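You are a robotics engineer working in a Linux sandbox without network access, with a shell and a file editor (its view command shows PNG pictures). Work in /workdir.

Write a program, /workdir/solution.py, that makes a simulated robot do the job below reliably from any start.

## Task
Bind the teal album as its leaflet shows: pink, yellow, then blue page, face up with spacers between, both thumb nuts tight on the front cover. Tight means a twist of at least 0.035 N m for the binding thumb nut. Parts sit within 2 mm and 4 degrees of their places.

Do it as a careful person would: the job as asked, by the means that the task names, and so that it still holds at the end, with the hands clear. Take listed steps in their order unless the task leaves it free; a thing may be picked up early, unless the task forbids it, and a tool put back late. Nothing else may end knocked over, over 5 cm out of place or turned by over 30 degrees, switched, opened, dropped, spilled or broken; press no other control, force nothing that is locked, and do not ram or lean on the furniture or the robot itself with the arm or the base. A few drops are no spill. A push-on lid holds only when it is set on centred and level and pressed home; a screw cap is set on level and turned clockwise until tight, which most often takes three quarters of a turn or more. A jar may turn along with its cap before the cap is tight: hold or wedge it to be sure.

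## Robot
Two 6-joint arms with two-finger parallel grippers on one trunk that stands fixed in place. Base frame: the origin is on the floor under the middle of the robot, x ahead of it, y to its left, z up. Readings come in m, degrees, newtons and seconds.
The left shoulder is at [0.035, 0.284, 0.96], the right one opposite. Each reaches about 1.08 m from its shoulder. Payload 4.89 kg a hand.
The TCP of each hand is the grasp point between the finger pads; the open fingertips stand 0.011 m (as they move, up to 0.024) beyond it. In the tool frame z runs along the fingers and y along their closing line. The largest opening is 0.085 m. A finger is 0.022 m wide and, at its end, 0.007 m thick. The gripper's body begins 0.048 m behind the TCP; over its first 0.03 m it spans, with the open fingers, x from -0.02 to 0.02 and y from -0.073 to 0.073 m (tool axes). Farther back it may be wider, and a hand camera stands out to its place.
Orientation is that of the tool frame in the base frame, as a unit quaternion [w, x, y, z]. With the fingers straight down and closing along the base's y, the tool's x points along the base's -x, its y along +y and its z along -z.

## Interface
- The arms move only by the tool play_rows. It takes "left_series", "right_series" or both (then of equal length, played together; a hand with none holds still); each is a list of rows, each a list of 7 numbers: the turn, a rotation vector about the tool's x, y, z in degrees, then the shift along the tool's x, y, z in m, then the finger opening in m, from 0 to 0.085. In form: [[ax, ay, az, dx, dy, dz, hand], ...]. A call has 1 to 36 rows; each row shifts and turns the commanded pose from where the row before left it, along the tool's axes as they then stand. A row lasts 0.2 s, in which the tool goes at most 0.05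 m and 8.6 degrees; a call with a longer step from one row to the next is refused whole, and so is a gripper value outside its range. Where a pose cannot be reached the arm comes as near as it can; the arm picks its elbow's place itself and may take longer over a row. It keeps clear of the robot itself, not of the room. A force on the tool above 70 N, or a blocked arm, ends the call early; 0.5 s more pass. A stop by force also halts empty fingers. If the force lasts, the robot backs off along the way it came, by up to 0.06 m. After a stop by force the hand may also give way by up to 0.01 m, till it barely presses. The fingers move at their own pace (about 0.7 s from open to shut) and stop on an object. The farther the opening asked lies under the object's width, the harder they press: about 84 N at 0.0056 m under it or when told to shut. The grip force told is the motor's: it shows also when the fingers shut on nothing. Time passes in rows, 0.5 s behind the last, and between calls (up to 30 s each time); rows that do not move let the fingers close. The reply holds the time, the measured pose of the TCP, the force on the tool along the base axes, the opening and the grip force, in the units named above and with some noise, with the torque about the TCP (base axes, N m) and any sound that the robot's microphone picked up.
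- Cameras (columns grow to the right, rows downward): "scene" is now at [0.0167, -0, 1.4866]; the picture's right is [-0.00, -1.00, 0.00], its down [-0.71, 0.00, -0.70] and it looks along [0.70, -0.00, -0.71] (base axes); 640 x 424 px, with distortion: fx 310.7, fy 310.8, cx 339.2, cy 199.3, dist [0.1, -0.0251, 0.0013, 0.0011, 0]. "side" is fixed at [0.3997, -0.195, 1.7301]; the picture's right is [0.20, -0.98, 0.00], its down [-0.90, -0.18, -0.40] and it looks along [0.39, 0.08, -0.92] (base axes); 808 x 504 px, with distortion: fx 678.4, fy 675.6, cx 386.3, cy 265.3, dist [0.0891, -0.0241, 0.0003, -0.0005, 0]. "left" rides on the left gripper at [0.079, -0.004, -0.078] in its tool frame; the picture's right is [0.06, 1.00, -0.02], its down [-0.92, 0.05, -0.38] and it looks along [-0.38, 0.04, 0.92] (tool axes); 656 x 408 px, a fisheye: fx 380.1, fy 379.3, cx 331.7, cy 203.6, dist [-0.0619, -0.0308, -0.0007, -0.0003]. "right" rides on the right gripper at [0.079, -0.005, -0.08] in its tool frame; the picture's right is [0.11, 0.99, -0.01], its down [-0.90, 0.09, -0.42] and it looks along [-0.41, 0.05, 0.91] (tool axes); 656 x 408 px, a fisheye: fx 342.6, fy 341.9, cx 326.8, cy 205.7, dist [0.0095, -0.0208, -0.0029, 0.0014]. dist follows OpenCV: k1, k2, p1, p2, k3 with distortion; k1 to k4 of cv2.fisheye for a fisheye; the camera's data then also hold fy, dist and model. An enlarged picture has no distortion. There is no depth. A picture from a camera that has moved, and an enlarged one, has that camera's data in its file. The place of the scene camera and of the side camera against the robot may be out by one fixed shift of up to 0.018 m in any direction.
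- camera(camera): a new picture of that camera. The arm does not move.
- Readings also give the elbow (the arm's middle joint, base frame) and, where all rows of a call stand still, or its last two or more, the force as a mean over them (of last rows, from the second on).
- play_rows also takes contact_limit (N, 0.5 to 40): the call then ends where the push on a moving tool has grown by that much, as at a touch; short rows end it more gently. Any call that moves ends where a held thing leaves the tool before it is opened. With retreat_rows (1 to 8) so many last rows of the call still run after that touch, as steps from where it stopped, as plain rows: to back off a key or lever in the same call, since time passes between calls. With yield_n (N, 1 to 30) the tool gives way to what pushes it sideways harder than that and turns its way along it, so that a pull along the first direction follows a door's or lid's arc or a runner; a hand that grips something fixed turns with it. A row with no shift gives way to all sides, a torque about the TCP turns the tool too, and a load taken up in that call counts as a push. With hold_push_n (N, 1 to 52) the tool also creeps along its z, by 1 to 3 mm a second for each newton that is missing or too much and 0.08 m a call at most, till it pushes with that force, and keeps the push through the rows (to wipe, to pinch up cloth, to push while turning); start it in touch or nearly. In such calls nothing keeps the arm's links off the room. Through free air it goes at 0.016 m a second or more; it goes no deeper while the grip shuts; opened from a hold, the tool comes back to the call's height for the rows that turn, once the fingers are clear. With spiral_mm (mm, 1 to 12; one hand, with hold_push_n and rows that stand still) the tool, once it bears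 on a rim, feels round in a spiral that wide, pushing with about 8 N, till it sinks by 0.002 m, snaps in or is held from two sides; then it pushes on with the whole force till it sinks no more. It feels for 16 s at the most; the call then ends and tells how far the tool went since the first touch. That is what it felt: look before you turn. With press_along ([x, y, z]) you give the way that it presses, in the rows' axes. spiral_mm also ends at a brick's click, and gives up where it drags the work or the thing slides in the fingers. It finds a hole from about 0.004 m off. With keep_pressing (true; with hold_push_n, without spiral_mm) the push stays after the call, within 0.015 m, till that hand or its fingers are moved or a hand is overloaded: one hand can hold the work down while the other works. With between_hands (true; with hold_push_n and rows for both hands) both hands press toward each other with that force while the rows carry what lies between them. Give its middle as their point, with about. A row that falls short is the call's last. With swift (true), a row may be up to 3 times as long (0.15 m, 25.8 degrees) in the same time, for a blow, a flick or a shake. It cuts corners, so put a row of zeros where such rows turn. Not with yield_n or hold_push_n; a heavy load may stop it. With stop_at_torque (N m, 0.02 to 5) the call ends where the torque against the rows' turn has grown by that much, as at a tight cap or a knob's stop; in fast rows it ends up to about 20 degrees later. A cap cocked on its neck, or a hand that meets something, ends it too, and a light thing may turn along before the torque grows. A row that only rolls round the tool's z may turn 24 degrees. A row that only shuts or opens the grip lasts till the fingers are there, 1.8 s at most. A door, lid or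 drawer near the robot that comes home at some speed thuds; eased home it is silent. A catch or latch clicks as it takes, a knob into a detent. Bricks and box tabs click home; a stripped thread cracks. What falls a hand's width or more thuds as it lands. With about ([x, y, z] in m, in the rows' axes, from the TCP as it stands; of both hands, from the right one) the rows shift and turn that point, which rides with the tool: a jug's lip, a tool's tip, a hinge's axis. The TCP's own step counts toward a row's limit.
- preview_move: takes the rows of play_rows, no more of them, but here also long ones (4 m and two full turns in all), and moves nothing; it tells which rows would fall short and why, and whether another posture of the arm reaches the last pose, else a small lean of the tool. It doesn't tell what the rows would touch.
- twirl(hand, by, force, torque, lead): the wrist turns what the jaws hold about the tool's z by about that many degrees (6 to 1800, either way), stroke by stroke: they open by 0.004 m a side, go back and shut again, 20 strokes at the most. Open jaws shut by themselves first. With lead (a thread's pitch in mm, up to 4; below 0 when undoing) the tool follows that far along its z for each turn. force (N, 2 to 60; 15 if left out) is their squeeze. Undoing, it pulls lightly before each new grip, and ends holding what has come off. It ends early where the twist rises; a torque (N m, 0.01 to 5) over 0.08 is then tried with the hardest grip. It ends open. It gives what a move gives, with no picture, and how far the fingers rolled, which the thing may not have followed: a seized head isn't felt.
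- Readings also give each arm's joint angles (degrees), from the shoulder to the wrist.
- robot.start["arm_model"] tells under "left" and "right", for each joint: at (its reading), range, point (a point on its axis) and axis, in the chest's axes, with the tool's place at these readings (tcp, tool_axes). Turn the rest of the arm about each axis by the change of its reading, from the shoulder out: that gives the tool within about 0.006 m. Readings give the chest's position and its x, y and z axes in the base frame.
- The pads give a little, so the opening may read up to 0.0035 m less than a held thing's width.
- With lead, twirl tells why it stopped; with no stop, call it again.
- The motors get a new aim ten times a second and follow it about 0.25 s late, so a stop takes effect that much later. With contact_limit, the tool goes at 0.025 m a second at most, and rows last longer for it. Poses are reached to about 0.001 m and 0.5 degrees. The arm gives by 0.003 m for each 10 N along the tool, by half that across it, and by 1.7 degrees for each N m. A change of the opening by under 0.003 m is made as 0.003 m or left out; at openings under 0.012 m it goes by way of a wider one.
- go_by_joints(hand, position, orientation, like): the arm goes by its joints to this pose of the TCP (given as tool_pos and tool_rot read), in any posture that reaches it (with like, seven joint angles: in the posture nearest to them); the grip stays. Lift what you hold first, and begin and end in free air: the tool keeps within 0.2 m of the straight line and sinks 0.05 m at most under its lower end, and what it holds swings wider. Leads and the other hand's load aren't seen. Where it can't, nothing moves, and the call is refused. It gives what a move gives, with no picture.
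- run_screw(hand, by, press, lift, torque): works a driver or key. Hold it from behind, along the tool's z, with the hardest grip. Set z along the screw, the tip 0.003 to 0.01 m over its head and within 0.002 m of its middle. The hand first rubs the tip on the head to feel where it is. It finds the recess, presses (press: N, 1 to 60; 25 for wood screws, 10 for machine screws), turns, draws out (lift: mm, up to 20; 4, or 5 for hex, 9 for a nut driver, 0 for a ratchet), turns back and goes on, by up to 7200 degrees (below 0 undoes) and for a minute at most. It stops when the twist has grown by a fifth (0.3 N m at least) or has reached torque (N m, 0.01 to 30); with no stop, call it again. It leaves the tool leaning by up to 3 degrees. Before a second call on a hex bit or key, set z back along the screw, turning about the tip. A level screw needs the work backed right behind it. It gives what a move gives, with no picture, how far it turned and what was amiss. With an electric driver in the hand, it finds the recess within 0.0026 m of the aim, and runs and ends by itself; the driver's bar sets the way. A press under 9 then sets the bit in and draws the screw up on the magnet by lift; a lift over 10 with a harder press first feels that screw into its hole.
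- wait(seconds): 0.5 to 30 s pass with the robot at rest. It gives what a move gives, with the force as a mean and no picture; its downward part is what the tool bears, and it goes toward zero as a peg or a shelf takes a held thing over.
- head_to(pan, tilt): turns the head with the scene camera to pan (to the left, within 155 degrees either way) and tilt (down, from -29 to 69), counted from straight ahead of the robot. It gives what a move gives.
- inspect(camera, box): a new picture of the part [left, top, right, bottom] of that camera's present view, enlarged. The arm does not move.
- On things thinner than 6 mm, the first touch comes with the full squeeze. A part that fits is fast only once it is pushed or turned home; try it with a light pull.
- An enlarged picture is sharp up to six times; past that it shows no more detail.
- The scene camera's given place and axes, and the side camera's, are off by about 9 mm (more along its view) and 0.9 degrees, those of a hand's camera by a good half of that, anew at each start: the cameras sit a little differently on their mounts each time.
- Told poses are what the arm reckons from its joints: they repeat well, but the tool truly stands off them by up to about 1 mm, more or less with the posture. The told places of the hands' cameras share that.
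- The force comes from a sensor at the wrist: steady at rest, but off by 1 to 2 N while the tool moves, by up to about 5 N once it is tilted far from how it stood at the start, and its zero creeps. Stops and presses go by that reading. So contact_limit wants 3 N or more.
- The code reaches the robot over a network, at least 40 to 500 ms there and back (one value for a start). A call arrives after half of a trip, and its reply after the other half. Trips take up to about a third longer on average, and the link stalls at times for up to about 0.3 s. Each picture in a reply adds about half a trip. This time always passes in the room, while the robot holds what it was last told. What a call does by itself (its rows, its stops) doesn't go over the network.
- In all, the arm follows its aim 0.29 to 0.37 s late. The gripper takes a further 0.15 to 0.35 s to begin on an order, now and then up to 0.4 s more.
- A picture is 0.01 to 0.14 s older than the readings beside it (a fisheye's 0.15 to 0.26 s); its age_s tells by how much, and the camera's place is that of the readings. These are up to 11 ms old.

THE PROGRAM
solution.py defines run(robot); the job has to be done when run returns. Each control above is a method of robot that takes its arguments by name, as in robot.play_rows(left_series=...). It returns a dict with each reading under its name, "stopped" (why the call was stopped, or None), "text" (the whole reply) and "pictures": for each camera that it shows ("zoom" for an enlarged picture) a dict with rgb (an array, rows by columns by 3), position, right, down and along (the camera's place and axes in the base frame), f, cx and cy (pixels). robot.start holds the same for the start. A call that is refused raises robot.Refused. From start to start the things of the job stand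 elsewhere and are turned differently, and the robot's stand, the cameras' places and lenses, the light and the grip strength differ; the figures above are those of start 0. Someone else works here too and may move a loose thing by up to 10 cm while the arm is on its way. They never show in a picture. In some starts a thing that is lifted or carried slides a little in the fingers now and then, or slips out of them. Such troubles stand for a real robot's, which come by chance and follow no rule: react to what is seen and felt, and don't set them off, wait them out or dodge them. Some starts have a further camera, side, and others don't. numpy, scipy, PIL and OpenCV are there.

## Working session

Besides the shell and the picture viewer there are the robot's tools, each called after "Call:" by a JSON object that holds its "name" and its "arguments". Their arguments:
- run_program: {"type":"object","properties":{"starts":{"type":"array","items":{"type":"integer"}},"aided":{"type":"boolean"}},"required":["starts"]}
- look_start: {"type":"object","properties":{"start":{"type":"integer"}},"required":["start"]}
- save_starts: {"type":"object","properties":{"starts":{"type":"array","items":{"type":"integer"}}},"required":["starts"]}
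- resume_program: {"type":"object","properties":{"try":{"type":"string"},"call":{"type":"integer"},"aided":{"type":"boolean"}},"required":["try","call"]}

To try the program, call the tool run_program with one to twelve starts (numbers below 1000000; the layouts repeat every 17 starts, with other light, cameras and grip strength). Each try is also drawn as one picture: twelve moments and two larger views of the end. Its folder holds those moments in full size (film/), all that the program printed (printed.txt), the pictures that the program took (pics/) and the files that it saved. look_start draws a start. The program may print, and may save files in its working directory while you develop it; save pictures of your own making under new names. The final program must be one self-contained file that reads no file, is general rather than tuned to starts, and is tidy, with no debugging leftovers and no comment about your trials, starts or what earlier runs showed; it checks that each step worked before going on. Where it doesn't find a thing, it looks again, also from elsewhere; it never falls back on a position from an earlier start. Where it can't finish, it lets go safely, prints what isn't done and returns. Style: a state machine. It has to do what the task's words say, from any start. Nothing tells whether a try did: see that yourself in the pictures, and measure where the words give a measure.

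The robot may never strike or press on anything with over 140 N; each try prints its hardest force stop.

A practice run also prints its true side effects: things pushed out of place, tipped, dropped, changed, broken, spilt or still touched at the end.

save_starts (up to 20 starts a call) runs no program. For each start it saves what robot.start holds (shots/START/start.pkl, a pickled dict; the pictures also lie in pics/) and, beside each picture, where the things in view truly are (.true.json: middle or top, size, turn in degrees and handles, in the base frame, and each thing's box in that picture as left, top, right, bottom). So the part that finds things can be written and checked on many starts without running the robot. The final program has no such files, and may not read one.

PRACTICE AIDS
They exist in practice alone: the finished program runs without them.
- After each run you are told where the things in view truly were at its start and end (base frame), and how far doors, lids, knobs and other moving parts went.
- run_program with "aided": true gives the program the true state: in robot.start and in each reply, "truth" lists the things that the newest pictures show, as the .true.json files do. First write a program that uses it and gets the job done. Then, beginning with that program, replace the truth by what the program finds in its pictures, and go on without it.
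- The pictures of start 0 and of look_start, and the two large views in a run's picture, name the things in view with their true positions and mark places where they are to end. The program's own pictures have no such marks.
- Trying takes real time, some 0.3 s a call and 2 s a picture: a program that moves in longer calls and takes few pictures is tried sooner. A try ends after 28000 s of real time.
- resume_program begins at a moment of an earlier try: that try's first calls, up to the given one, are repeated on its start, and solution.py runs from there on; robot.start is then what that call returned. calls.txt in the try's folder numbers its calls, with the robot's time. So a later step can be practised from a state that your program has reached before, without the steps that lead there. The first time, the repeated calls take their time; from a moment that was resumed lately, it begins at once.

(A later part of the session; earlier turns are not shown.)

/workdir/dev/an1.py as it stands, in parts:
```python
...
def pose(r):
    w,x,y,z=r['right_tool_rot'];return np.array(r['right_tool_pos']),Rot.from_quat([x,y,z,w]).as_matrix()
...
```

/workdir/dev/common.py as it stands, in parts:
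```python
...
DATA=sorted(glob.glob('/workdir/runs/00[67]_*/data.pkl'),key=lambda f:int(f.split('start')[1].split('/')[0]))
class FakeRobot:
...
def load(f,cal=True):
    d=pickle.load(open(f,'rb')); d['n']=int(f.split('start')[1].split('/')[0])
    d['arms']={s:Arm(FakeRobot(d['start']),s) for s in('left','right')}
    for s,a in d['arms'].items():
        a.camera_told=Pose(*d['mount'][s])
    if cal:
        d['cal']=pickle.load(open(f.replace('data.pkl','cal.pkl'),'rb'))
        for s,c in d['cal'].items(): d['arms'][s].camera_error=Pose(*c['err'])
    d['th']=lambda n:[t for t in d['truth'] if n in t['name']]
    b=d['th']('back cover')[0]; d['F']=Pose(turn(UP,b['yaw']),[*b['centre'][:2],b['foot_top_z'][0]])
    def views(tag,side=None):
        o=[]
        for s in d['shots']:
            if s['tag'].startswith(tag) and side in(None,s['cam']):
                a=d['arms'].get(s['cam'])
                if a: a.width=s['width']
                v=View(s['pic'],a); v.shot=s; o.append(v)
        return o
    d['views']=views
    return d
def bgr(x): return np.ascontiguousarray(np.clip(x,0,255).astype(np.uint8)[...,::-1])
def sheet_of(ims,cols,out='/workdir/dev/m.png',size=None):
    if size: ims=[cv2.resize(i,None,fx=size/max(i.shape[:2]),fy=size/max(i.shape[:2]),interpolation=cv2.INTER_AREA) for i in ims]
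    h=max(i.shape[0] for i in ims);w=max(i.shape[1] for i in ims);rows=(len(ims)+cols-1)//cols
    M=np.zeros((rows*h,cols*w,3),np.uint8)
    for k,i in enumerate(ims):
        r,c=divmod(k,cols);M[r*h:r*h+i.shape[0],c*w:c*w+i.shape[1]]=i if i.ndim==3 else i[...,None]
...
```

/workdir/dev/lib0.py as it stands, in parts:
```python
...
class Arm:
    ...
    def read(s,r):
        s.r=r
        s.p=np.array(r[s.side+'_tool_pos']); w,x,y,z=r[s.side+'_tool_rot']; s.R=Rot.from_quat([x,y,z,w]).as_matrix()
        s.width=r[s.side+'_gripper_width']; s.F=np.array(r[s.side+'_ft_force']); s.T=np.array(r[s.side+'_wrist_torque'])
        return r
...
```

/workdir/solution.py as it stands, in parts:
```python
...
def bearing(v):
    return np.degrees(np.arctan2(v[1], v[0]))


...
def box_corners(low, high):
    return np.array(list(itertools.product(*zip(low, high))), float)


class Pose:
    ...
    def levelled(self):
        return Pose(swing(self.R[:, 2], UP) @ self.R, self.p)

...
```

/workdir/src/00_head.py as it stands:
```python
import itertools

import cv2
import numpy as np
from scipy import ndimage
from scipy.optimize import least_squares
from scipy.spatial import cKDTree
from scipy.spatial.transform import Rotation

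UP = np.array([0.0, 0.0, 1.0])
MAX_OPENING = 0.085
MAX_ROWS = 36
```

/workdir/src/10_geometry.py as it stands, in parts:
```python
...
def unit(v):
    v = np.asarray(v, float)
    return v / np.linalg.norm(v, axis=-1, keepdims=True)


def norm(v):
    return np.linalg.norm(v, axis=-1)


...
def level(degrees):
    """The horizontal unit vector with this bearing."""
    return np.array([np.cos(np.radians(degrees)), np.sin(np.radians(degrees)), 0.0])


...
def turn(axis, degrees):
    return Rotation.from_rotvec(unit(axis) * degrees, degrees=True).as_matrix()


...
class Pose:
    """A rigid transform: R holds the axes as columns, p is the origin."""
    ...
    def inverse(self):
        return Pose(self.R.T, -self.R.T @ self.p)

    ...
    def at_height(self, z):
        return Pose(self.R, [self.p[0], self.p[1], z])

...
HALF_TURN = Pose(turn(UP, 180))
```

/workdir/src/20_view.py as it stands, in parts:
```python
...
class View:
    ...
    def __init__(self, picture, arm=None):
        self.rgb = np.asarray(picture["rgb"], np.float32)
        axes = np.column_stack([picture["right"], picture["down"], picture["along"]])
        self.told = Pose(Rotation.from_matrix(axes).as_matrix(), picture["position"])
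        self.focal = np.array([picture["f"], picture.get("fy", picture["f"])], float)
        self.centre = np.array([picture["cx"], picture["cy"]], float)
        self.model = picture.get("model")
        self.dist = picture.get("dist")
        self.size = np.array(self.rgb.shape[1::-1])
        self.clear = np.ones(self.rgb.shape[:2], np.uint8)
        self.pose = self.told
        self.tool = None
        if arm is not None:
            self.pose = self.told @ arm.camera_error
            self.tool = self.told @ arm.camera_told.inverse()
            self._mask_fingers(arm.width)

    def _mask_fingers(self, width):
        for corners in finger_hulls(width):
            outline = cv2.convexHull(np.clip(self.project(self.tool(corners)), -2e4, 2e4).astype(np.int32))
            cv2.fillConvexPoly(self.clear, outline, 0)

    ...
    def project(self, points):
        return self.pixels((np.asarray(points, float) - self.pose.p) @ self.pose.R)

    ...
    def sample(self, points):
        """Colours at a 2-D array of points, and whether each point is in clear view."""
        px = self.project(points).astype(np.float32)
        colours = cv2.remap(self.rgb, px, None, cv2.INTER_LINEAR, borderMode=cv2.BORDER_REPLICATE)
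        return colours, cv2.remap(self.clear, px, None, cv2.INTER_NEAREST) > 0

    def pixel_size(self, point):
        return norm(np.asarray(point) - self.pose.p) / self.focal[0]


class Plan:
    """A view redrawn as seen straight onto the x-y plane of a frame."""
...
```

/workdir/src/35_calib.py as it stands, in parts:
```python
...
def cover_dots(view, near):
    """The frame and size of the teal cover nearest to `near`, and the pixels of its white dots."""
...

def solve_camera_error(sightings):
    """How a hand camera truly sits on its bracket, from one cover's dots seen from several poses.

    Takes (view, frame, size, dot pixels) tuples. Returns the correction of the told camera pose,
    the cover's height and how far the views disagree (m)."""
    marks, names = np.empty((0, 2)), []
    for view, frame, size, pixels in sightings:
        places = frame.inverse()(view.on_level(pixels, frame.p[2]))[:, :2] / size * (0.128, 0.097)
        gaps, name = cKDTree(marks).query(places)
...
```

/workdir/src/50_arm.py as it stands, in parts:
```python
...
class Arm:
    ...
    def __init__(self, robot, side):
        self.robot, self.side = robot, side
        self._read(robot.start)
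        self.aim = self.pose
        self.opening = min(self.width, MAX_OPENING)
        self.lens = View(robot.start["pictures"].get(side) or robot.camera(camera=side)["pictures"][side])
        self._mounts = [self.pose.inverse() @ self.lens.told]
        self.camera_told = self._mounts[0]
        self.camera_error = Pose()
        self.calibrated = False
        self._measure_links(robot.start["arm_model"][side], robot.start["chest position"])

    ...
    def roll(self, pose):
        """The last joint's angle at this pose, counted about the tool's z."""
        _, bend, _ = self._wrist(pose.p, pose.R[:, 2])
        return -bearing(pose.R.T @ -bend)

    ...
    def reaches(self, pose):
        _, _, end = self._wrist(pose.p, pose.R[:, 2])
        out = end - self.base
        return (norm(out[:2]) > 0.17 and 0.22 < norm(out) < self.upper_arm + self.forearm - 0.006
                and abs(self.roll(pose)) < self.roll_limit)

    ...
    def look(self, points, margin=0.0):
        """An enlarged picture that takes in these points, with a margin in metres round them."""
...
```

View /workdir/dev/m.png

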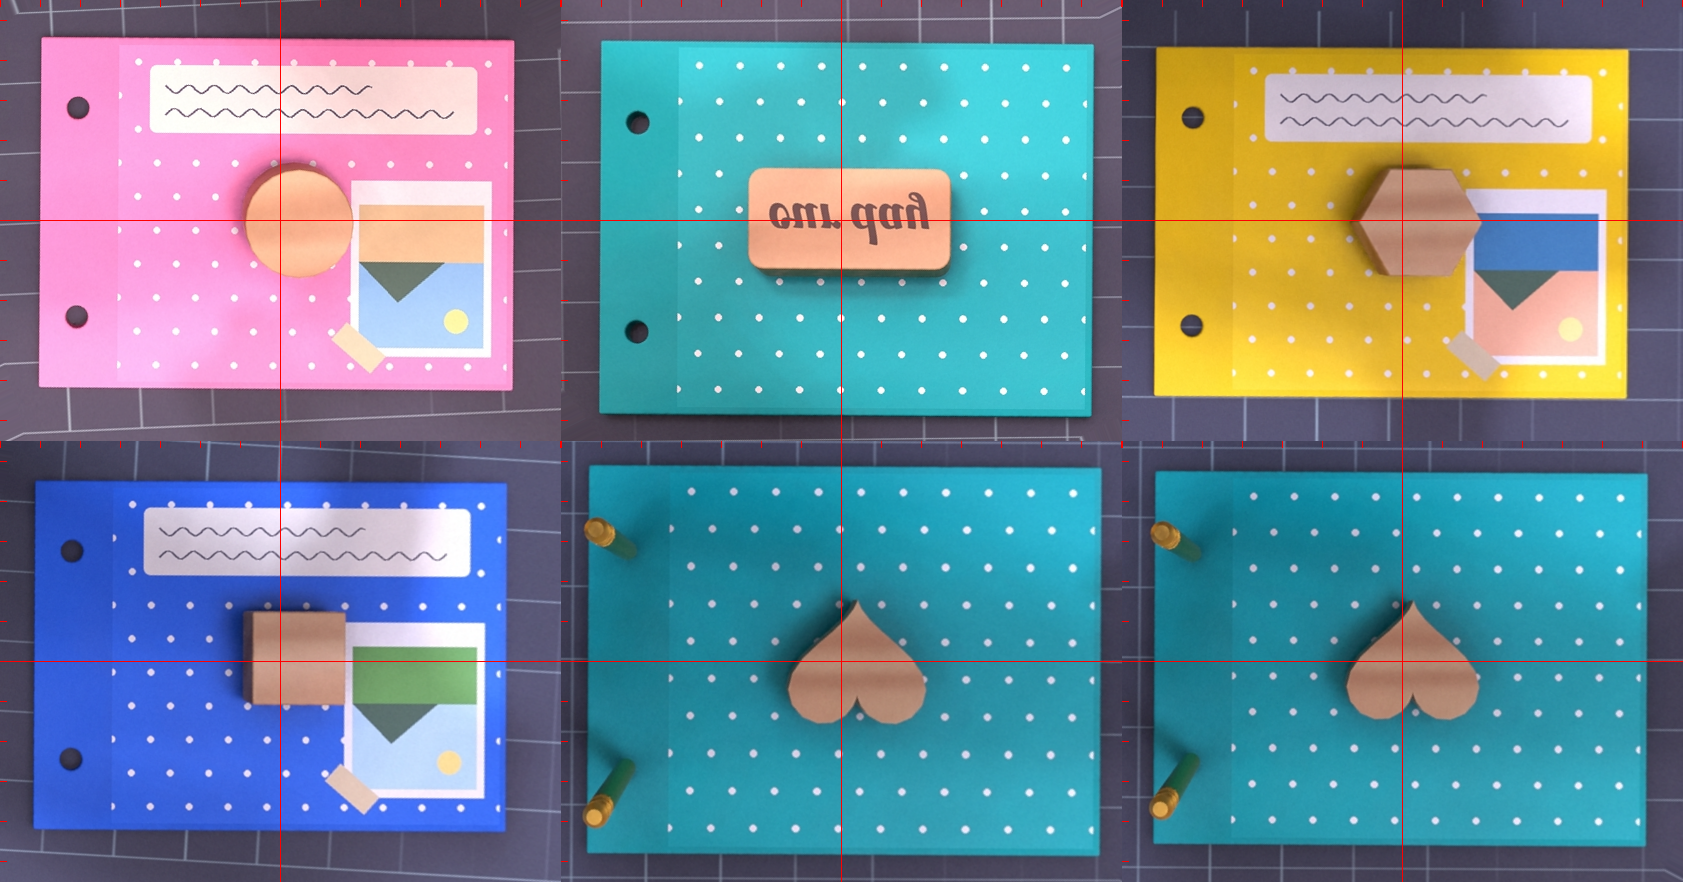

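```bash
cd /workdir; cat > src/25_fit.py <<'E'


# ---------------------------------------------------------------- fitting outlines to pictures

class Edges:
    """Points along the rim of a face, each with the direction that leaves the face."""

    def __init__(self, points, normals):
        self.points, self.normals = np.array(points, float), np.array(normals, float)

    @staticmethod
    def circle(centre, radius, count=32, hole=False):
        spokes = np.array([level(360 * k / count) for k in range(count)])
        return Edges(centre + radius * spokes, -spokes if hole else spokes)

    @staticmethod
    def polygon(corners, spacing=0.002):
        """Corners go anticlockwise."""
        points, normals = [], []
        for a, b in zip(corners, np.roll(corners, -1, 0)):
            for t in np.linspace(0, 1, int(norm(b - a) / spacing) + 2)[1:-1]:
                points.append(a + t * (b - a))
                normals.append(unit(np.cross(b - a, UP)))
        return Edges(points, normals)

    @staticmethod
    def rectangle(x_low, x_high, width, z=0.0, spacing=0.002):
        y = width / 2
        return Edges.polygon(np.array([(x_low, -y, z), (x_high, -y, z), (x_high, y, z), (x_low, y, z)]), spacing)

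    def __add__(self, other):
        return Edges(np.vstack([self.points, other.points]), np.vstack([self.normals, other.normals]))


def trace_edges(view, edges, pose, reach, share=0.35):
    """Walk off the face at each edge point and find the first clear change of colour.

    Returns how far along its normal each change lies (nan for none), and which points are in view."""
    points, normals = pose(edges.points), edges.normals @ pose.R.T
    pixel = view.pixel_size(points.mean(0))
    reach = max(reach, 2.5 * pixel) + 2 * pixel
    offsets = np.arange(-reach, reach, pixel / 2)
    walk = points[:, None] + offsets[:, None] * normals[:, None]
    aside = np.cross(normals, pose.R[:, 2])[:, None] * pixel
    samples = [view.sample(walk + k * aside) for k in (-1, 0, 1)]
    colours = np.sqrt(np.mean([c for c, _ in samples], 0) + 8)
    seen = samples[1][1].all(1)
    slope = norm(ndimage.gaussian_filter1d(colours, 1.5, axis=1, order=1, mode="nearest"))
    least = np.maximum(share * slope.max(1, keepdims=True), max(0.05, 4 * np.percentile(slope, 30)))
    peaks = (slope[:, 1:-1] >= slope[:, :-2]) & (slope[:, 1:-1] > slope[:, 2:]) & (slope[:, 1:-1] > least)
    peaks[:, :2] = peaks[:, -2:] = False
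    rows, first = np.arange(len(points)), peaks.argmax(1) + 1
    before, top, after = (slope[rows, first + k] for k in (-1, 0, 1))
    exact = offsets[first] + pixel / 4 * (after - before) / np.maximum(2 * top - before - after, 1e-6)
    return np.where(peaks.any(1) & seen, exact, np.nan), seen


def fit_edges(views, edges, pose, freedom, reaches=(0.003, 0.0015, 0.0007), share=0.35):
    """Move a pose until its edges lie on those in the pictures.

    freedom: how far the pose is expected to be off, as (tilt, turn in degrees; sideways, height in m)."""
    tilt, spin, side, height = freedom
    spread = np.array([*np.radians([tilt, tilt, spin]), side, side, height])
    middle = pose(edges.points.mean(0))

    def moved(x):
        R = Rotation.from_rotvec(x[:3] * spread[:3]).as_matrix()
        return Pose(R @ pose.R, middle + R @ (pose.p - middle) + x[3:] * spread[3:])

    x = np.zeros(6)
    for reach in reaches:
        now, marks = moved(x), []
        for view in views:
            offsets, _ = trace_edges(view, edges, now, reach, share)
            hit = np.isfinite(offsets)
            points, normals = edges.points[hit], edges.normals[hit]
            along = view.project(now(points + 1e-4 * np.cross(normals, UP))) - view.project(now(points))
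            marks.append((view, points, view.project(now(points + offsets[hit, None] * normals)),
                          unit(along)[:, ::-1] * (1, -1)))

        def gaps(x):
            at = moved(x)
            return np.concatenate([((v.project(at(p)) - px) * n).sum(1) for v, p, px, n in marks])

        for _ in range(6):
            gap = gaps(x)
            if len(gap) < 8:
                return moved(x)
            slopes = np.column_stack([(gaps(x + 1e-3 * e) - gap) / 1e-3 for e in np.eye(6)])
            width = max(1.0, 2.5 * np.median(np.abs(gap)))
            weighted = slopes.T / (1 + (gap / width) ** 2) ** 2 / (2 * width) ** 2
            x = x - np.linalg.solve(weighted @ slopes + np.eye(6), weighted @ gap + x)
    return moved(x)


def edge_support(view, edges, pose, tolerance=0.0004, share=0.35):
    """The share of the edge points in view that lie on an edge, and the share that is in view."""
    tolerance = max(tolerance, 1.2 * view.pixel_size(pose.p))
    offsets, seen = trace_edges(view, edges, pose, 2 * tolerance, share)
    return np.sum(np.abs(offsets) < tolerance) / max(seen.sum(), 1), seen.mean()
E
cd dev; cat > t.py <<'E'
from common import *
def rect_fit(views,pose,x0,x1,w,z=0,free=(0.05,3,0.003,0.00001)):
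    for i in range(4):
        E=Edges.rectangle(x0,x1,w,z);pose=fit_edges(views,E,pose,free)
        o=np.array([trace_edges(v,E,pose,0.0015)[0] for v in views]);n=E.normals
        dx=np.nanmedian(o[:,n[:,0]>.5])+np.nanmedian(o[:,n[:,0]<-.5]);dy=np.nanmedian(o[:,n[:,1]>.5])+np.nanmedian(o[:,n[:,1]<-.5])
        x0-=dx/2;x1+=dx/2;w+=dy
    return pose,x1-x0,w
def circ_fit(views,pose,r,hole,free=(1e-3,1e-3,0.003,1e-6),reaches=(0.0015,0.0007)):
    for i in range(3):
        E=Edges.circle(np.zeros(3),r,48,hole);pose=fit_edges(views,E,pose,free,reaches)
        r+=np.nanmedian([trace_edges(v,E,pose,reaches[-1])[0] for v in views])*(-1 if hole else 1)
    return pose,2*r
for f in DATA:
    d=load(f);side='right' if d['n']==12 else 'left'
    V=d['views']('cal',side)[1:];zc=d['cal'][side]['z'];b=d['th']('back cover')[0]
    P,L,W=rect_fit(V,d['F'].at_height(zc),-b['size'][0]/2,b['size'][0]/2,b['size'][1])
    s=L/0.128;q=lambda *x:(np.hstack(x)/s*1e3).round(2).tolist()
    tips=[circ_fit([V[0],V[4],V[5],V[-1]]+d['views']('posts0',side)[:1],P@Pose(None,(-.0543*s,y*.0272*s,0.0482*s)),0.00145*s,False,(1e-3,1e-3,0.003,0.003),(0.0008,0.0005)) for y in(-1,1)]
    print(d['n'],'s %.4f'%s,'W',q(W),'tips',[q(P.inverse()(t.p),dd) for t,dd in tips])
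    if d['n'] not in (5,9,13,15): continue
    for v in d['views']('close'):
        t=v.shot['thing'];zm=d['cal'][v.shot['cam']]['z']-0.003*s;T=Pose(turn(UP,t['yaw']),t['centre'])
        if 'album' in t['name']:
            th=0.003 if 'front' in t['name'] else 0.002
            P,L,W=rect_fit([v],T.at_height(zm+th*s),-t['size'][0]/2,t['size'][0]/2,t['size'][1])
            H=[circ_fit([v],P@Pose(None,(-L/2+.0097*s,y*.0272*s,0)),0.003*s,True) for y in(-1,1)]
            mid=(H[0][0].p+H[1][0].p)/2;Q=Pose(P.R,mid);K=Q@Pose(None,(0.0565*s,0,0.0078*s))
            if 'pink' in t['name']: K,*kd=circ_fit([v],K,0.0133*s,False,reaches=(.003,.001))
            elif 'blue' in t['name']: K,*kd=rect_fit([v],K,-.0115*s,.0115*s,.023*s)
            elif 'front' in t['name']: K,*kd=rect_fit([v],K,-.025*s,.025*s,.025*s)
            else:
                E=Edges.polygon(np.array([level(a)*.0153*s for a in range(0,360,60)]));K=fit_edges([v],E,K,(.01,3,.003,1e-5));kd=[2*(.0153*s*.866+np.nanmedian(trace_edges(v,E,K,.001)[0]))]
            print('   ',t['name'][:12],q(L,W),'hole from edge, pitch, dia',q(P.inverse()(mid)[0]+L/2,norm(H[0][0].p-H[1][0].p),H[0][1],H[1][1]),'knob',q(Q.inverse()(K.p)[:2],*kd))
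        elif 'spacer' in t['name'] and t['tilt']==0 and t['foot_top_z'][0]>zm-0.002:
            P,L,W=rect_fit([v],T.at_height(zm+0.0078*s),-t['size'][0]/2,t['size'][0]/2,t['size'][1])
            H=[circ_fit([v],P@Pose(None,(0,y*.0272*s,0)),0.003*s,True) for y in(-1,1)]
            print('    spacer',q(L,W),[q(P.inverse()(h.p)[:2],dd) for h,dd in H])
        elif 'nut' in t['name']:
            P,D=circ_fit([v],T.at_height(zm+0.0107*s),0.0076*s,False);P,h=circ_fit([v],P,0.0026*s,True);print('    nut',q(D,h))
E
python3 t.py 2>&1 | grep -v Warn
```

```text
3 s 0.9998 W [96.99] tips [[-54.52, -27.3, 48.57, 3.05], [-54.57, 27.05, 48.27, 2.98]]
5 s 0.9949 W [97.0] tips [[-54.47, -27.42, 48.44, 2.93], [-54.54, 27.15, 48.14, 2.98]]
    spacer [17.48, 90.97] [[-0.1, -27.03, 5.82], [-0.08, 27.28, 5.72]]
    pink album p [123.13, 91.2] hole from edge, pitch, dia [9.81, 54.25, 5.62, 5.63] knob [56.17, -0.02, 26.72]
    album front  [127.72, 96.76] hole from edge, pitch, dia [9.7, 54.29, 5.71, 5.69] knob [56.09, -0.03, 50.28, 25.25]
    nut [15.32, 4.99]
    nut [15.3, 5.01]
    spacer [17.31, 90.93] [[0.01, -27.32, 5.88], [0.02, 27.09, 5.83]]
    yellow album [123.2, 91.12] hole from edge, pitch, dia [9.7, 54.23, 5.7, 5.79] knob [56.34, 0.04, 26.43]
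    blue album p [123.3, 91.17] hole from edge, pitch, dia [9.73, 54.34, 5.87, 5.88] knob [56.15, 0.03, 22.93, 23.21]
7 s 0.9829 W [96.92] tips [[-54.32, -27.12, 48.51, 3.01], [-54.37, 27.39, 48.34, 2.98]]
9 s 0.9504 W [96.91] tips [[-54.45, -27.03, 48.25, 3.05], [-54.52, 27.49, 48.14, 2.97]]
    spacer [17.34, 91.1] [[0.02, -27.13, 5.85], [0.04, 27.32, 5.77]]
    spacer [17.24, 91.03] [[-0.01, -27.29, 5.73], [-0.01, 27.08, 5.82]]
    pink album p [123.58, 91.54] hole from edge, pitch, dia [9.81, 54.5, 5.69, 5.62] knob [56.42, -0.02, 26.87]
    album front  [127.87, 96.89] hole from edge, pitch, dia [9.73, 54.23, 5.67, 5.7] knob [56.16, -0.0, 50.22, 25.13]
    nut [15.41, 4.95]
    nut [15.34, 4.97]
    yellow album [123.26, 91.16] hole from edge, pitch, dia [9.72, 54.33, 5.74, 5.83] knob [56.34, 0.01, 26.5]
    blue album p [123.04, 90.98] hole from edge, pitch, dia [9.67, 54.28, 5.86, 5.91] knob [56.26, 0.03, 23.08, 23.11]
11 s 0.9942 W [96.94] tips [[-54.24, -27.18, 48.49, 3.08], [-54.39, 27.17, 48.24, 3.02]]
12 s 0.9462 W [97.01] tips [[-54.53, -27.22, 48.37, 2.93], [-54.57, 27.27, 48.33, 2.96]]
13 s 1.0009 W [96.95] tips [[-54.52, -27.2, 48.33, 2.99], [-54.51, 27.26, 48.31, 2.97]]
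    pink album p [123.21, 91.19] hole from edge, pitch, dia [9.7, 54.34, 5.83, 5.85] knob [56.26, -0.0, 26.78]
    album front  [128.18, 97.01] hole from edge, pitch, dia [9.67, 54.43, 5.96, 6.0] knob [56.44, 0.07, 50.34, 25.08]
    nut [15.25, 5.18]
    nut [15.24, 5.19]
    yellow album [123.41, 91.27] hole from edge, pitch, dia [9.71, 54.29, 5.69, 5.77] knob [56.36, -0.02, 26.55]
    blue album p [123.18, 91.08] hole from edge, pitch, dia [9.69, 54.31, 5.81, 5.89] knob [56.22, -0.11, 23.14, 23.38]
15 s 0.9984 W [97.09] tips [[-54.23, -27.21, 48.54, 2.99], [-54.29, 27.32, 48.41, 3.02]]
    spacer [17.28, 91.27] [[-0.03, -27.29, 5.83], [-0.03, 27.22, 5.9]]
    pink album p [123.35, 91.33] hole from edge, pitch, dia [9.74, 54.43, 5.79, 5.78] knob [56.38, -0.01, 26.82]
    album front  [128.26, 97.12] hole from edge, pitch, dia [9.71, 54.44, 5.87, 5.88] knob [56.36, 0.07, 50.32, 25.14]
    nut [15.3, 5.13]
    nut [15.3, 5.11]
    spacer [17.35, 91.24] [[-0.04, -27.28, 5.77], [-0.04, 27.22, 5.78]]
    spacer [17.35, 91.18] [[-0.03, -27.2, 5.79], [-0.0, 27.28, 5.82]]
    yellow album [123.58, 91.41] hole from edge, pitch, dia [9.76, 54.4, 5.62, 5.75] knob [56.38, -0.05, 26.58]
    blue album p [123.48, 91.35] hole from edge, pitch, dia [9.74, 54.47, 5.83, 5.89] knob [56.41, 0.0, 23.37, 23.27]
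19 s 0.9490 W [97.0] tips [[-54.53, -27.21, 48.36, 2.99], [-54.55, 27.25, 48.26, 2.93]]
```

```bash
cd /workdir
cat > src/15_kit.py <<'E'
E
rm src/15_kit.py; cat > src/28_kit.py <<'E'


# ---------------------------------------------------------------- the kit

class Shape:
    """One kind of part. Its frame lies on its top face, midway between its holes, with z up,
    y through both holes and x away from the album's spine. `grips` lists the bearings in that
    frame along which the jaws can close on its handle, with the handle's width there."""

    def __init__(self, kind, thickness, low, high, outline, holes, hole_radius, handle, grips, knob=None):
        self.kind, self.thickness = kind, thickness
        self.low, self.high = np.array(low), np.array(high)
        self.outline, self.knob = outline, knob
        self.holes, self.hole_radius = np.array(holes, float), hole_radius
        self.rims = [Edges.circle(hole, hole_radius, hole=True) for hole in self.holes]
        self.edges = sum(self.rims, outline)
        self.handle, self.grips = np.array(handle, float), grips
        self.handle_height = self.handle[2] or thickness
        self.middle = np.append((self.low + self.high) / 2, 0)
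        self.corners = box_corners((*low, -thickness), (*high, 0))


class Kit:
    """The proportions of the album's parts, at the size that the cover is measured to have."""

    def __init__(self, cover_length):
        mm = self.mm = cover_length / 132
        self.post_height, self.tip_radius, self.post_radius = 49.9 * mm, 1.52 * mm, 2.5 * mm
        holes = np.array([(0, -28, 0), (0, 28, 0)]) * mm
        self.tips = holes + self.post_height * UP
        knob = np.array([58, 0, 8]) * mm

        def sheet(kind, length, width, thickness, knob_edges, grips):
            low, high = np.array([-10, -width / 2]) * mm, np.array([length - 10, width / 2]) * mm
            return Shape(kind, thickness * mm, low, high, Edges.rectangle(low[0], high[0], width * mm), holes,
                         3 * mm, knob, [(a, w * mm) for a, w in grips], knob_edges)

        def block(length, width):
            return Edges.rectangle(knob[0] - length / 2 * mm, knob[0] + length / 2 * mm, width * mm, knob[2])

        hexagon = Edges.polygon(knob + 15.8 * mm * np.array([level(a) for a in range(0, 360, 60)]))
        any_way = range(0, 180, 10)
        shapes = [
            sheet(PINK, 127, 94, 2, Edges.circle(knob, 13.8 * mm), [(a, 27.6) for a in any_way]),
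            sheet(YELLOW, 127, 94, 2, hexagon, [(a, 27.4) for a in (30, 90, 150)]),
            sheet(BLUE, 127, 94, 2, block(24, 24), [(0, 24), (90, 24)]),
            sheet(FRONT, 132, 100, 3, block(52, 26), [(0, 52), (90, 26)]),
            sheet(BACK, 132, 100, 3, None, []),
            Shape(SPACER, 8 * mm, (-9 * mm, -47 * mm), (9 * mm, 47 * mm),
                  Edges.rectangle(-9 * mm, 9 * mm, 94 * mm, spacing=0.0015), holes, 3 * mm, (0, 0, 0), [(0, 18 * mm)]),
            Shape(NUT, 11 * mm, (-8 * mm, -8 * mm), (8 * mm, 8 * mm), Edges.circle(np.zeros(3), 7.9 * mm, 47),
                  [(0, 0, 0)], 2.6 * mm, (0, 0, 0), [(a, 16 * mm) for a in any_way]),
        ]
        self.shapes = {shape.kind: shape for shape in shapes}

    def __getitem__(self, kind):
        return self.shapes[kind]


class Part:
    """A part as last seen."""

    def __init__(self, shape, pose, score=1.0):
        self.shape, self.pose, self.score = shape, pose, score

    @property
    def kind(self):
        return self.shape.kind

    @property
    def middle(self):
        return self.pose(self.shape.middle)
E
cat >> src/00_head.py <<'E'

BACK, FRONT, SPACER, NUT = "back cover", "front cover", "spacer", "thumb nut"
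PINK, YELLOW, BLUE = "pink page", "yellow page", "blue page"
STEPS = (SPACER, PINK, SPACER, YELLOW, SPACER, BLUE, SPACER, FRONT, NUT, NUT)
MAT_THICKNESS = 0.006
E
cat > src/30_detect.py <<'E'


# ---------------------------------------------------------------- finding parts

def edge_field(plan):
    """Strength (0 to 1) and doubled direction of the colour edges in a plan, thin light lines left out."""
    size = 2 * int(0.0014 / plan.step) + 1
    colours = cv2.morphologyEx(plan.rgb, cv2.MORPH_OPEN, np.ones((size, size), np.uint8))
    colours = cv2.GaussianBlur(np.sqrt(colours + 8), (0, 0), 0.7)
    dx, dy = (cv2.Sobel(colours, cv2.CV_32F, *order) / 8 for order in ((1, 0), (0, 1)))
    doubled = np.dstack([(dx * dx - dy * dy).sum(-1), (2 * dx * dy).sum(-1)])
    power = np.maximum(norm(doubled), 1e-9)
    strength = np.clip((np.sqrt(power) - 0.12) / 0.25, 0, 1) * ndimage.binary_erosion(plan.clear, iterations=3)
    return (doubled * (strength / power)[..., None]).astype(np.float32)


def find_rectangles(plan, sizes, least):
    """Rectangles of these (length, width) sizes in a plan, as (score, size, level frame), best first."""
    field = edge_field(plan)
    side = int(2 * norm(plan.half)) + 1
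    found = []
    for angle in np.arange(0, 90, 2.5):
        warp = cv2.getRotationMatrix2D(plan.half.astype(float).tolist(), angle, 1)
        warp[:, 2] += side // 2 - plan.half
        along = cv2.warpAffine(field @ level(2 * angle)[:2].astype(np.float32), warp, (side, side))
        upright = cv2.dilate(np.maximum(along, 0) ** 2, np.ones((1, 3), np.uint8))
        lying = cv2.dilate(np.minimum(along, 0) ** 2, np.ones((3, 1), np.uint8))
        for size, quarter in itertools.product(sizes, (0, 1)):
            a, b = np.round(np.roll(size, quarter) / plan.step / 2).astype(int)
            ends, flanks = cv2.blur(upright, (3, 2 * b + 1)), cv2.blur(lying, (2 * a + 1, 3))
            sides = [np.roll(ends, a, 1), np.roll(ends, -a, 1), np.roll(flanks, b, 0), np.roll(flanks, -b, 0)]
            score = sum(sides) / 4
            if score.max() < least:
                continue
            peaks = np.argwhere((score > least) & (score == cv2.dilate(score, np.ones((15, 15), np.uint8))))
            for row, column in peaks:
                place = plan.points(cv2.invertAffineTransform(warp) @ (column, row, 1))
                found.append((score[row, column], size, Pose(plan.frame.R @ turn(UP, angle + 90 * quarter), place)))
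    best = []
    for entry in sorted(found, key=lambda f: -f[0]):
        if all(norm(entry[2].p - other[2].p) > 0.012 for other in best):
            best.append(entry)
    return best


def face_colour(view, shape, pose):
    """The colour of a part's face between its holes, freed of the camera's colour cast."""
    spots = np.array([[(x, y, 0) for x in (-0.003, 0, 0.003)] for y in np.linspace(-0.04, 0.04, 17)])
    colours, seen = view.sample(pose(spots))
    return np.median(colours[seen], 0) / view.cast if seen.any() else np.zeros(3)


def colour_kind(colour):
    """Which part has this colour. Both covers answer FRONT."""
    hue, saturation, _ = colorsys.rgb_to_hsv(*colour)
    for kind, low, high, least in ((YELLOW, 40, 75, 0.35), (FRONT, 155, 200, 0.3), (BLUE, 200, 245, 0.3),
                                   (PINK, 280, 352, 0.08), (SPACER, 0, 50, 0.06)):
        if low <= 360 * hue < high and saturation > least:
            return kind
    return None


def part_support(views, shape, pose):
    """How well outline and holes are borne out by the views: 0 to 1."""
    scores = []
    for edges in (shape.outline, sum(shape.rims[1:], shape.rims[0])):
        support, seen = np.array([edge_support(view, edges, pose) for view in views]).T
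        scores.append((support * seen).sum() / max(seen.sum(), 0.3 * len(views)))
    return float(np.sqrt(np.prod(scores)))


def along_sight(view, pose, z):
    """The pose slid along the view's line of sight to another height."""
    return Pose(pose.R, view.pose.p + (pose.p - view.pose.p) * (z - view.pose.p[2]) / (pose.p[2] - view.pose.p[2]))


def find_sheets(view, kit, around, radius):
    """Pages and covers that lie level at about the height of `around`."""
    plan = Plan(view, Pose(None, around), radius, 0.001)
    size = (kit[FRONT].high - kit[FRONT].low + kit[PINK].high - kit[PINK].low) / 2
    parts = []
    for _, _, frame in find_rectangles(plan, [size], 0.6)[:10]:
        options = []
        for centred in (frame, frame @ HALF_TURN):
            kind = colour_kind(face_colour(view, kit[PINK], centred @ Pose(None, -kit[PINK].middle)))
            if kind in (PINK, YELLOW, BLUE, FRONT):
                shape = kit[kind]
                pose = fit_edges([view], shape.outline, centred @ Pose(None, -shape.middle), (2, 3, 0.003, 0.004))
                if edge_support(view, shape.outline, pose)[0] > 0.55:
                    options.append(Part(shape, pose, part_support([view], shape, pose)))
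        best = max(options, key=lambda part: part.score, default=None)
        if best and best.score > 0.55 and all(norm(best.middle - part.middle) > 0.02 for part in parts):
            parts.append(best)
    return parts


def fit_spacer(views, kit, guess, heights):
    """The spacer that the first view shows at about `guess`; it may lean on something."""
    shape, best = kit[SPACER], None
    starts = [guess] + [along_sight(views[0], guess.levelled() @ Pose(turn((0, 1, 0), roll), (aside, 0, 0)), z)
                        for roll in (0, -24, 24) for aside in (0, -0.004, 0.004) for z in heights]
    for start in starts:
        pose = fit_edges(views, shape.outline, start, (8, 3, 0.004, 0.004), (0.005, 0.003))
        pose = fit_edges(views, shape.edges, pose, (8, 3, 0.004, 0.004), (0.002, 0.001, 0.0006))
        part = Part(shape, pose, part_support(views, shape, pose))
        if best is None or part.score > best.score + 0.02:
            best = part
        if best.score > 0.88:
            break
    return best


def find_spacers(view, kit, around, radius):
    """Brown bars of a spacer's size. Those with a low score want a closer look."""
    plan = Plan(view, Pose(None, around), radius, 0.001)
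    sizes = [np.array([94, width]) * kit.mm for width in (10, 14, 18, 23)]
    parts = []
    for _, _, frame in find_rectangles(plan, sizes, 0.68)[:25]:
        guess = frame @ Pose(turn(UP, 90))
        colours, _ = view.sample(guess([[(0, y, 0) for y in np.linspace(-0.018, 0.018, 12)]]))
        plain = np.ptp(colours.mean(-1)) < 0.5 * colours.mean()
        if plain and colour_kind(face_colour(view, kit[SPACER], guess)) == SPACER:
            part = fit_spacer([view], kit, guess, [around[2]])
            if part.score > 0.3 and all(norm(part.middle - other.middle) > 0.012 for other in parts):
                parts.append(part)
    return parts


def disc_contrast(plan, radius, hole=False):
    """For each pixel, by how much a disc there is lighter (a hole: darker) than its rim, nearly all round."""
    grey = cv2.GaussianBlur(np.sqrt(plan.rgb.mean(-1) + 8), (0, 0), 1.0)
    pad = int(radius / plan.step) + 5
    padded = cv2.copyMakeBorder(grey, pad, pad, pad, pad, cv2.BORDER_REPLICATE)

    def at(angle, distance):
        x, y = pad + np.round(level(angle)[:2] * distance).astype(int)
        return padded[y:y + grey.shape[0], x:x + grey.shape[1]]

    steps = np.array([at(a, radius / plan.step - 2.5) - at(a, radius / plan.step + 2.5) for a in range(0, 360, 20)])
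    return -steps if hole else steps


def best_spots(plan, score, least, count):
    score = np.where(plan.clear, score, 0).astype(np.float32)
    peaks = np.argwhere((score > least) & (score == cv2.dilate(score, np.ones((15, 15), np.uint8))))
    peaks = sorted(peaks, key=lambda p: -score[tuple(p)])[:count]
    return [(score[tuple(p)], plan.points(p[::-1])) for p in peaks]


def find_nuts(view, kit, around, radius):
    """Upright thumb nuts whose tops are at about the height of `around`."""
    shape = kit[NUT]
    plan = Plan(view, Pose(None, around), radius, 0.0005)
    hole = np.clip(disc_contrast(plan, shape.hole_radius, hole=True), 0, 2).mean(0) / 2
    rim = np.clip(np.abs(disc_contrast(plan, shape.high[0])), 0, 1).mean(0)
    parts = []
    for _, place in best_spots(plan, hole * rim, 0.35, 12):
        pose = fit_edges([view], shape.edges, Pose(None, place), (0.1, 0.1, 0.002, 0.003), (0.0015, 0.001))
        colours, _ = view.sample(pose([Edges.circle(np.zeros(3), 5 * kit.mm).points]))
        red, green, blue = np.median(colours[0], 0) / view.cast
        plain = np.ptp(np.percentile(colours.mean(-1), (10, 90))) < 0.3 * colours.mean()
        part = Part(shape, pose, part_support([view], shape, pose))
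        if plain and min(red, green) > 0.85 * blue and part.score > 0.75:
            parts.append(part)
    return parts


def find_tip(view, kit, near, radius):
    """The flat end of a post within `radius` of `near`, at that height, as (score, point) candidates."""
    plan = Plan(view, Pose(None, near), radius, 0.00012)
    steps = np.sort(disc_contrast(plan, kit.tip_radius), 0)
    rim = Edges.circle(np.zeros(3), kit.tip_radius)
    tips = []
    for _, place in best_spots(plan, np.clip(steps, -1, 1.5).mean(0), 0.35, 6):
        pose = fit_edges([view], rim, Pose(None, place), (0.01, 0.01, 0.001, 1e-6), (0.0005, 0.0003), share=0.2)
        chamfer = Edges.circle(-1.0 * kit.mm * UP, 2.05 * kit.mm).points
        red, _, blue = (view.sample(pose([chamfer]))[0][0] / view.cast).T
        brass = np.mean(red > 1.25 * blue)
        support = edge_support(view, rim, pose, 0.00015, share=0.2)
        if brass > 0.55 and np.prod(support) > 0.6:
            tips.append((brass + np.prod(support), pose.p))
    return sorted(tips, key=lambda tip: -tip[0])


def find_posts(view, kit, album, radius=0.006):
    """The album's frame as the tips of both posts show it, or None."""
    expected = album(kit.tips)
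    pitch = norm(expected[1] - expected[0])
    pairs = [(a[0] + b[0], a[1], b[1])
             for a, b in itertools.product(*(find_tip(view, kit, tip, radius) for tip in expected))
             if abs(norm(b[1] - a[1]) - pitch) < 0.001]
    if not pairs:
        return None
    _, a, b = max(pairs, key=lambda pair: pair[0])
    return Pose(turn(UP, bearing(b - a) - 90), (a + b) / 2 - kit.post_height * UP)
E
sed -i 's/^import itertools/import colorsys\nimport itertools/' src/00_head.py
python3 - <<'E'
import re
p='/workdir/src/20_view.py';s=open(p).read()
s=s.replace("        self.tool = None\n","        self.tool = None\n        self.cast = np.ones(3)\n").replace("            self._mask_fingers(arm.width)","            self.cast = arm.colour_cast\n            self._mask_fingers(arm.width)")
open(p,'w').write(s)
p='/workdir/src/50_arm.py';s=open(p).read()
s=s.replace("        self.calibrated = False\n","        self.colour_cast = np.ones(3)\n        self.calibrated = False\n")
open(p,'w').write(s)
p='/workdir/src/35_calib.py';s=open(p).read()
s=s.replace("def solve_camera_error",'''def colour_cast(view, frame, size):
    """The tint that this camera gives to the slate-grey mat round a cover."""
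    colours, seen = view.sample(frame([Edges.rectangle(-0.6 * size[0], 0.6 * size[0], 1.25 * size[1]).points]))
    tint = np.median(colours[seen] / (colours[seen].mean(-1, keepdims=True) + 1), 0) / MAT_TINT
    return tint / tint.mean()


def solve_camera_error''')
open(p,'w').write(s)
p='/workdir/dev/common.py';s=open(p).read()
s=s.replace("    d['views']=views\n","""    d['views']=views
    if cal:
        for s in d['cal']:
            v=views('cal',s)[1];fr,size,_=cover_dots(v,d['F'].at_height(d['cal'][s]['z']))
            d['arms'][s].colour_cast=colour_cast(v,fr,size)
        d['kit']=Kit(0.128*{3:.9998,5:.9949,7:.9829,9:.9504,11:.9942,12:.9462,13:1.0009,15:.9984,19:.949}[d['n']])
        d['zm']=d['cal']['right']['z']-0.003
""")
open(p,'w').write(s)
E
echo "MAT_TINT = np.array([0.96, 0.97, 1.07])" >> src/00_head.py
cd dev; cat > det.py <<'E'
from common import *
ims=[]
def match(d,p):
    t=min(d['truth'],key=lambda t:norm(np.array(t['centre'][:2])-p.middle[:2])+(1 if 'board' in t['name'] else 0))
    e=norm(np.array(t['centre'][:2])-p.middle[:2])
    ok=e<0.01 and p.kind.split()[0] in t['name']
    return '%s%s %.2f e%.0f'%('' if ok else 'FALSE ',p.kind[:3],p.score,e*1e3)
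for f in DATA:
    d=load(f);kit=d['kit'];print(d['n'],[a.colour_cast.round(2) for a in d['arms'].values()])
    for v,x in zip(d['views']('survey'),(0,.27,-.27)):
        c=d['F']((x,-0.024,0));c[2]=d['zm'];t=time.time()
        P=find_sheets(v,kit,c+UP*0.0025,0.24)+find_spacers(v,kit,c+UP*0.006,0.24)+find_nuts(v,kit,c+UP*0.0105,0.24)
        print('   ',x,'%.1fs'%(time.time()-t),' | '.join(match(d,p) for p in P))
E
python3 det.py
```

```text
3 [array([0.97, 0.98, 1.05]), array([0.98, 0.97, 1.05])]
    0 2.1s FALSE fro 0.84 e0 | pin 1.00 e1 | blu 1.00 e1 | yel 0.97 e1 | thu 1.00 e1 | thu 1.00 e1 | thu 1.00 e1 | thu 1.00 e0 | thu 1.00 e1 | thu 1.00 e1 | thu 1.00 e1 | thu 1.00 e1 | thu 1.00 e0 | thu 1.00 e1 | thu 1.00 e1 | thu 1.00 e1
    0.27 2.1s pin 1.00 e1 | fro 0.99 e0 | spa 0.98 e1 | spa 0.72 e0
    -0.27 1.7s yel 1.00 e0 | blu 1.00 e0 | spa 0.99 e1 | spa 0.99 e1 | thu 1.00 e1 | thu 1.00 e2 | thu 1.00 e2 | thu 1.00 e1 | thu 1.00 e1 | thu 1.00 e1 | thu 1.00 e1 | thu 1.00 e1 | thu 1.00 e1 | thu 1.00 e1 | thu 1.00 e1 | thu 1.00 e1
5 [array([1.08, 0.96, 0.96]), array([1.06, 0.96, 0.97])]
    0 1.9s pin 1.00 e1 | FALSE fro 0.83 e0 | blu 1.00 e2 | thu 1.00 e1 | thu 1.00 e1 | thu 1.00 e1 | thu 1.00 e1 | thu 1.00 e1 | thu 1.00 e1 | thu 1.00 e1 | thu 1.00 e1 | thu 1.00 e1 | thu 1.00 e1 | thu 1.00 e1 | thu 1.00 e1
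    0.27 1.8s fro 1.00 e1 | spa 0.97 e1 | spa 0.85 e0
    -0.27 1.7s blu 1.00 e1 | yel 1.00 e1 | spa 1.00 e1 | spa 0.99 e2
7 [array([0.98, 1.  , 1.02]), array([0.88, 1.01, 1.11])]
    0 2.3s FALSE fro 0.81 e1 | pin 1.00 e2 | blu 1.00 e3 | yel 1.00 e2 | FALSE spa 0.61 e33 | FALSE spa 0.45 e41 | FALSE spa 0.52 e37 | thu 1.00 e1 | thu 1.00 e1 | thu 1.00 e1 | thu 1.00 e1 | thu 1.00 e1 | thu 1.00 e1 | thu 1.00 e1 | thu 1.00 e1 | thu 1.00 e1 | thu 1.00 e1 | thu 1.00 e1 | thu 1.00 e1
    0.27 1.8s fro 1.00 e2 | pin 1.00 e2 | spa 0.99 e2 | FALSE spa 0.56 e41
    -0.27 1.8s yel 1.00 e1 | blu 1.00 e1 | spa 0.91 e2 | spa 1.00 e1 | thu 1.00 e1 | thu 1.00 e1 | thu 1.00 e1 | thu 1.00 e1 | thu 1.00 e1 | thu 1.00 e1 | thu 1.00 e1 | thu 1.00 e1 | thu 1.00 e1 | thu 1.00 e1 | thu 1.00 e1 | thu 1.00 e1
9 [array([1.  , 1.02, 0.98]), array([0.99, 1.03, 0.98])]
    0 2.1s FALSE fro 0.85 e1 | blu 1.00 e1 | pin 1.00 e1 | fro 1.00 e0 | yel 1.00 e1 | thu 1.00 e0 | thu 1.00 e0 | thu 1.00 e0 | thu 1.00 e0 | thu 1.00 e0 | thu 1.00 e0 | thu 1.00 e0 | thu 1.00 e0 | thu 1.00 e0 | thu 1.00 e0 | thu 1.00 e0 | thu 1.00 e0
    0.27 2.1s pin 1.00 e1 | fro 1.00 e1 | spa 0.81 e1 | spa 0.99 e0
    -0.27 1.8s yel 1.00 e1 | blu 1.00 e1 | spa 0.99 e1 | spa 0.99 e0 | thu 1.00 e0 | thu 1.00 e0 | thu 1.00 e0 | thu 1.00 e1 | thu 1.00 e0 | thu 1.00 e0 | thu 1.00 e0 | thu 1.00 e0 | thu 1.00 e1 | thu 1.00 e0 | thu 1.00 e0 | thu 1.00 e0
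11 [array([0.95, 0.98, 1.07]), array([1.  , 0.97, 1.03])]
    0 1.8s FALSE fro 0.69 e1 | pin 1.00 e1 | fro 1.00 e1 | blu 1.00 e0 | thu 1.00 e1 | thu 1.00 e1 | thu 1.00 e1 | thu 1.00 e1 | thu 1.00 e1 | thu 1.00 e1 | thu 1.00 e1 | thu 1.00 e1 | thu 1.00 e1 | thu 1.00 e1 | thu 1.00 e1 | thu 1.00 e1
    0.27 1.8s fro 1.00 e1 | pin 1.00 e2 | spa 0.92 e1 | spa 1.00 e2
    -0.27 1.7s yel 1.00 e0 | blu 1.00 e1 | spa 0.99 e1 | spa 0.93 e1 | thu 1.00 e1 | thu 1.00 e1 | thu 1.00 e1 | thu 1.00 e1 | thu 1.00 e1 | thu 1.00 e1 | thu 1.00 e1 | thu 1.00 e1 | thu 1.00 e1 | thu 1.00 e1 | thu 1.00 e0 | thu 1.00 e1
12 [array([1., 1., 1.]), array([0.98, 0.96, 1.06])]
    0 1.8s pin 1.00 e1 | FALSE fro 0.87 e1 | fro 1.00 e1 | yel 1.00 e2 | blu 1.00 e2 | thu 1.00 e1 | thu 1.00 e1 | thu 1.00 e1 | thu 1.00 e1 | thu 1.00 e1 | thu 1.00 e1 | thu 1.00 e1 | thu 1.00 e1 | thu 1.00 e1 | thu 1.00 e1 | thu 1.00 e1 | thu 1.00 e1
    0.27 2.0s pin 1.00 e1 | fro 0.99 e2 | spa 0.98 e1 | spa 1.00 e1 | FALSE spa 0.46 e125
    -0.27 2.2s yel 1.00 e3 | blu 1.00 e4 | spa 0.99 e5 | spa 1.00 e6 | FALSE spa 0.32 e183
13 [array([0.97, 0.92, 1.1 ]), array([1.06, 0.92, 1.01])]
    0 2.2s FALSE fro 0.83 e1 | pin 1.00 e2 | fro 1.00 e1 | thu 1.00 e2 | thu 1.00 e2 | thu 1.00 e2 | thu 1.00 e2 | thu 1.00 e2 | thu 1.00 e2 | thu 1.00 e2 | thu 1.00 e2 | thu 1.00 e2 | thu 1.00 e2 | thu 1.00 e2 | thu 1.00 e2
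    0.27 2.3s fro 0.99 e1 | pin 1.00 e1 | spa 0.97 e2 | spa 0.93 e1 | FALSE spa 0.46 e177
    -0.27 2.0s yel 1.00 e1 | blu 1.00 e0 | spa 0.99 e1 | spa 1.00 e0 | thu 1.00 e0 | thu 1.00 e0 | thu 1.00 e0 | thu 1.00 e1 | thu 1.00 e0 | thu 1.00 e0 | thu 1.00 e0 | thu 1.00 e0 | thu 1.00 e0 | thu 1.00 e1 | thu 1.00 e1 | thu 1.00 e0
15 [array([1.04, 0.97, 0.98]), array([1.03, 0.97, 1.  ])]
    0 1.8s FALSE fro 0.86 e1 | pin 1.00 e2 | fro 1.00 e2 | thu 1.00 e1 | thu 1.00 e1 | thu 1.00 e1 | thu 1.00 e1 | thu 1.00 e1 | thu 1.00 e1 | thu 1.00 e1 | thu 1.00 e1 | thu 1.00 e1 | thu 1.00 e1 | thu 1.00 e1 | thu 1.00 e1
    0.27 2.3s pin 1.00 e1 | fro 1.00 e2 | spa 1.00 e2 | spa 0.99 e1 | FALSE spa 0.40 e121
    -0.27 1.8s yel 1.00 e1 | blu 1.00 e1 | spa 0.93 e2 | spa 1.00 e0 | thu 1.00 e1
19 [array([1.04, 0.91, 1.05]), array([0.99, 0.91, 1.1 ])]
    0 2.0s FALSE fro 0.85 e1 | fro 1.00 e1 | pin 1.00 e1 | thu 1.00 e2 | thu 1.00 e2 | thu 0.98 e2 | thu 0.98 e2 | thu 0.98 e2 | thu 0.98 e2 | thu 0.98 e2 | thu 0.98 e2 | thu 0.98 e2 | thu 0.98 e2 | thu 0.98 e2 | thu 1.00 e2
    0.27 1.7s fro 1.00 e1 | pin 1.00 e2 | spa 0.99 e1 | spa 0.91 e1
    -0.27 2.1s yel 1.00 e1 | blu 1.00 e1 | spa 1.00 e2 | spa 1.00 e1 | thu 1.00 e1 | thu 1.00 e1 | thu 1.00 e1 | thu 1.00 e1 | thu 1.00 e1 | thu 1.00 e1 | thu 1.00 e1 | thu 1.00 e1 | thu 1.00 e1 | thu 1.00 e1 | thu 1.00 e1 | thu 1.00 e1
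```

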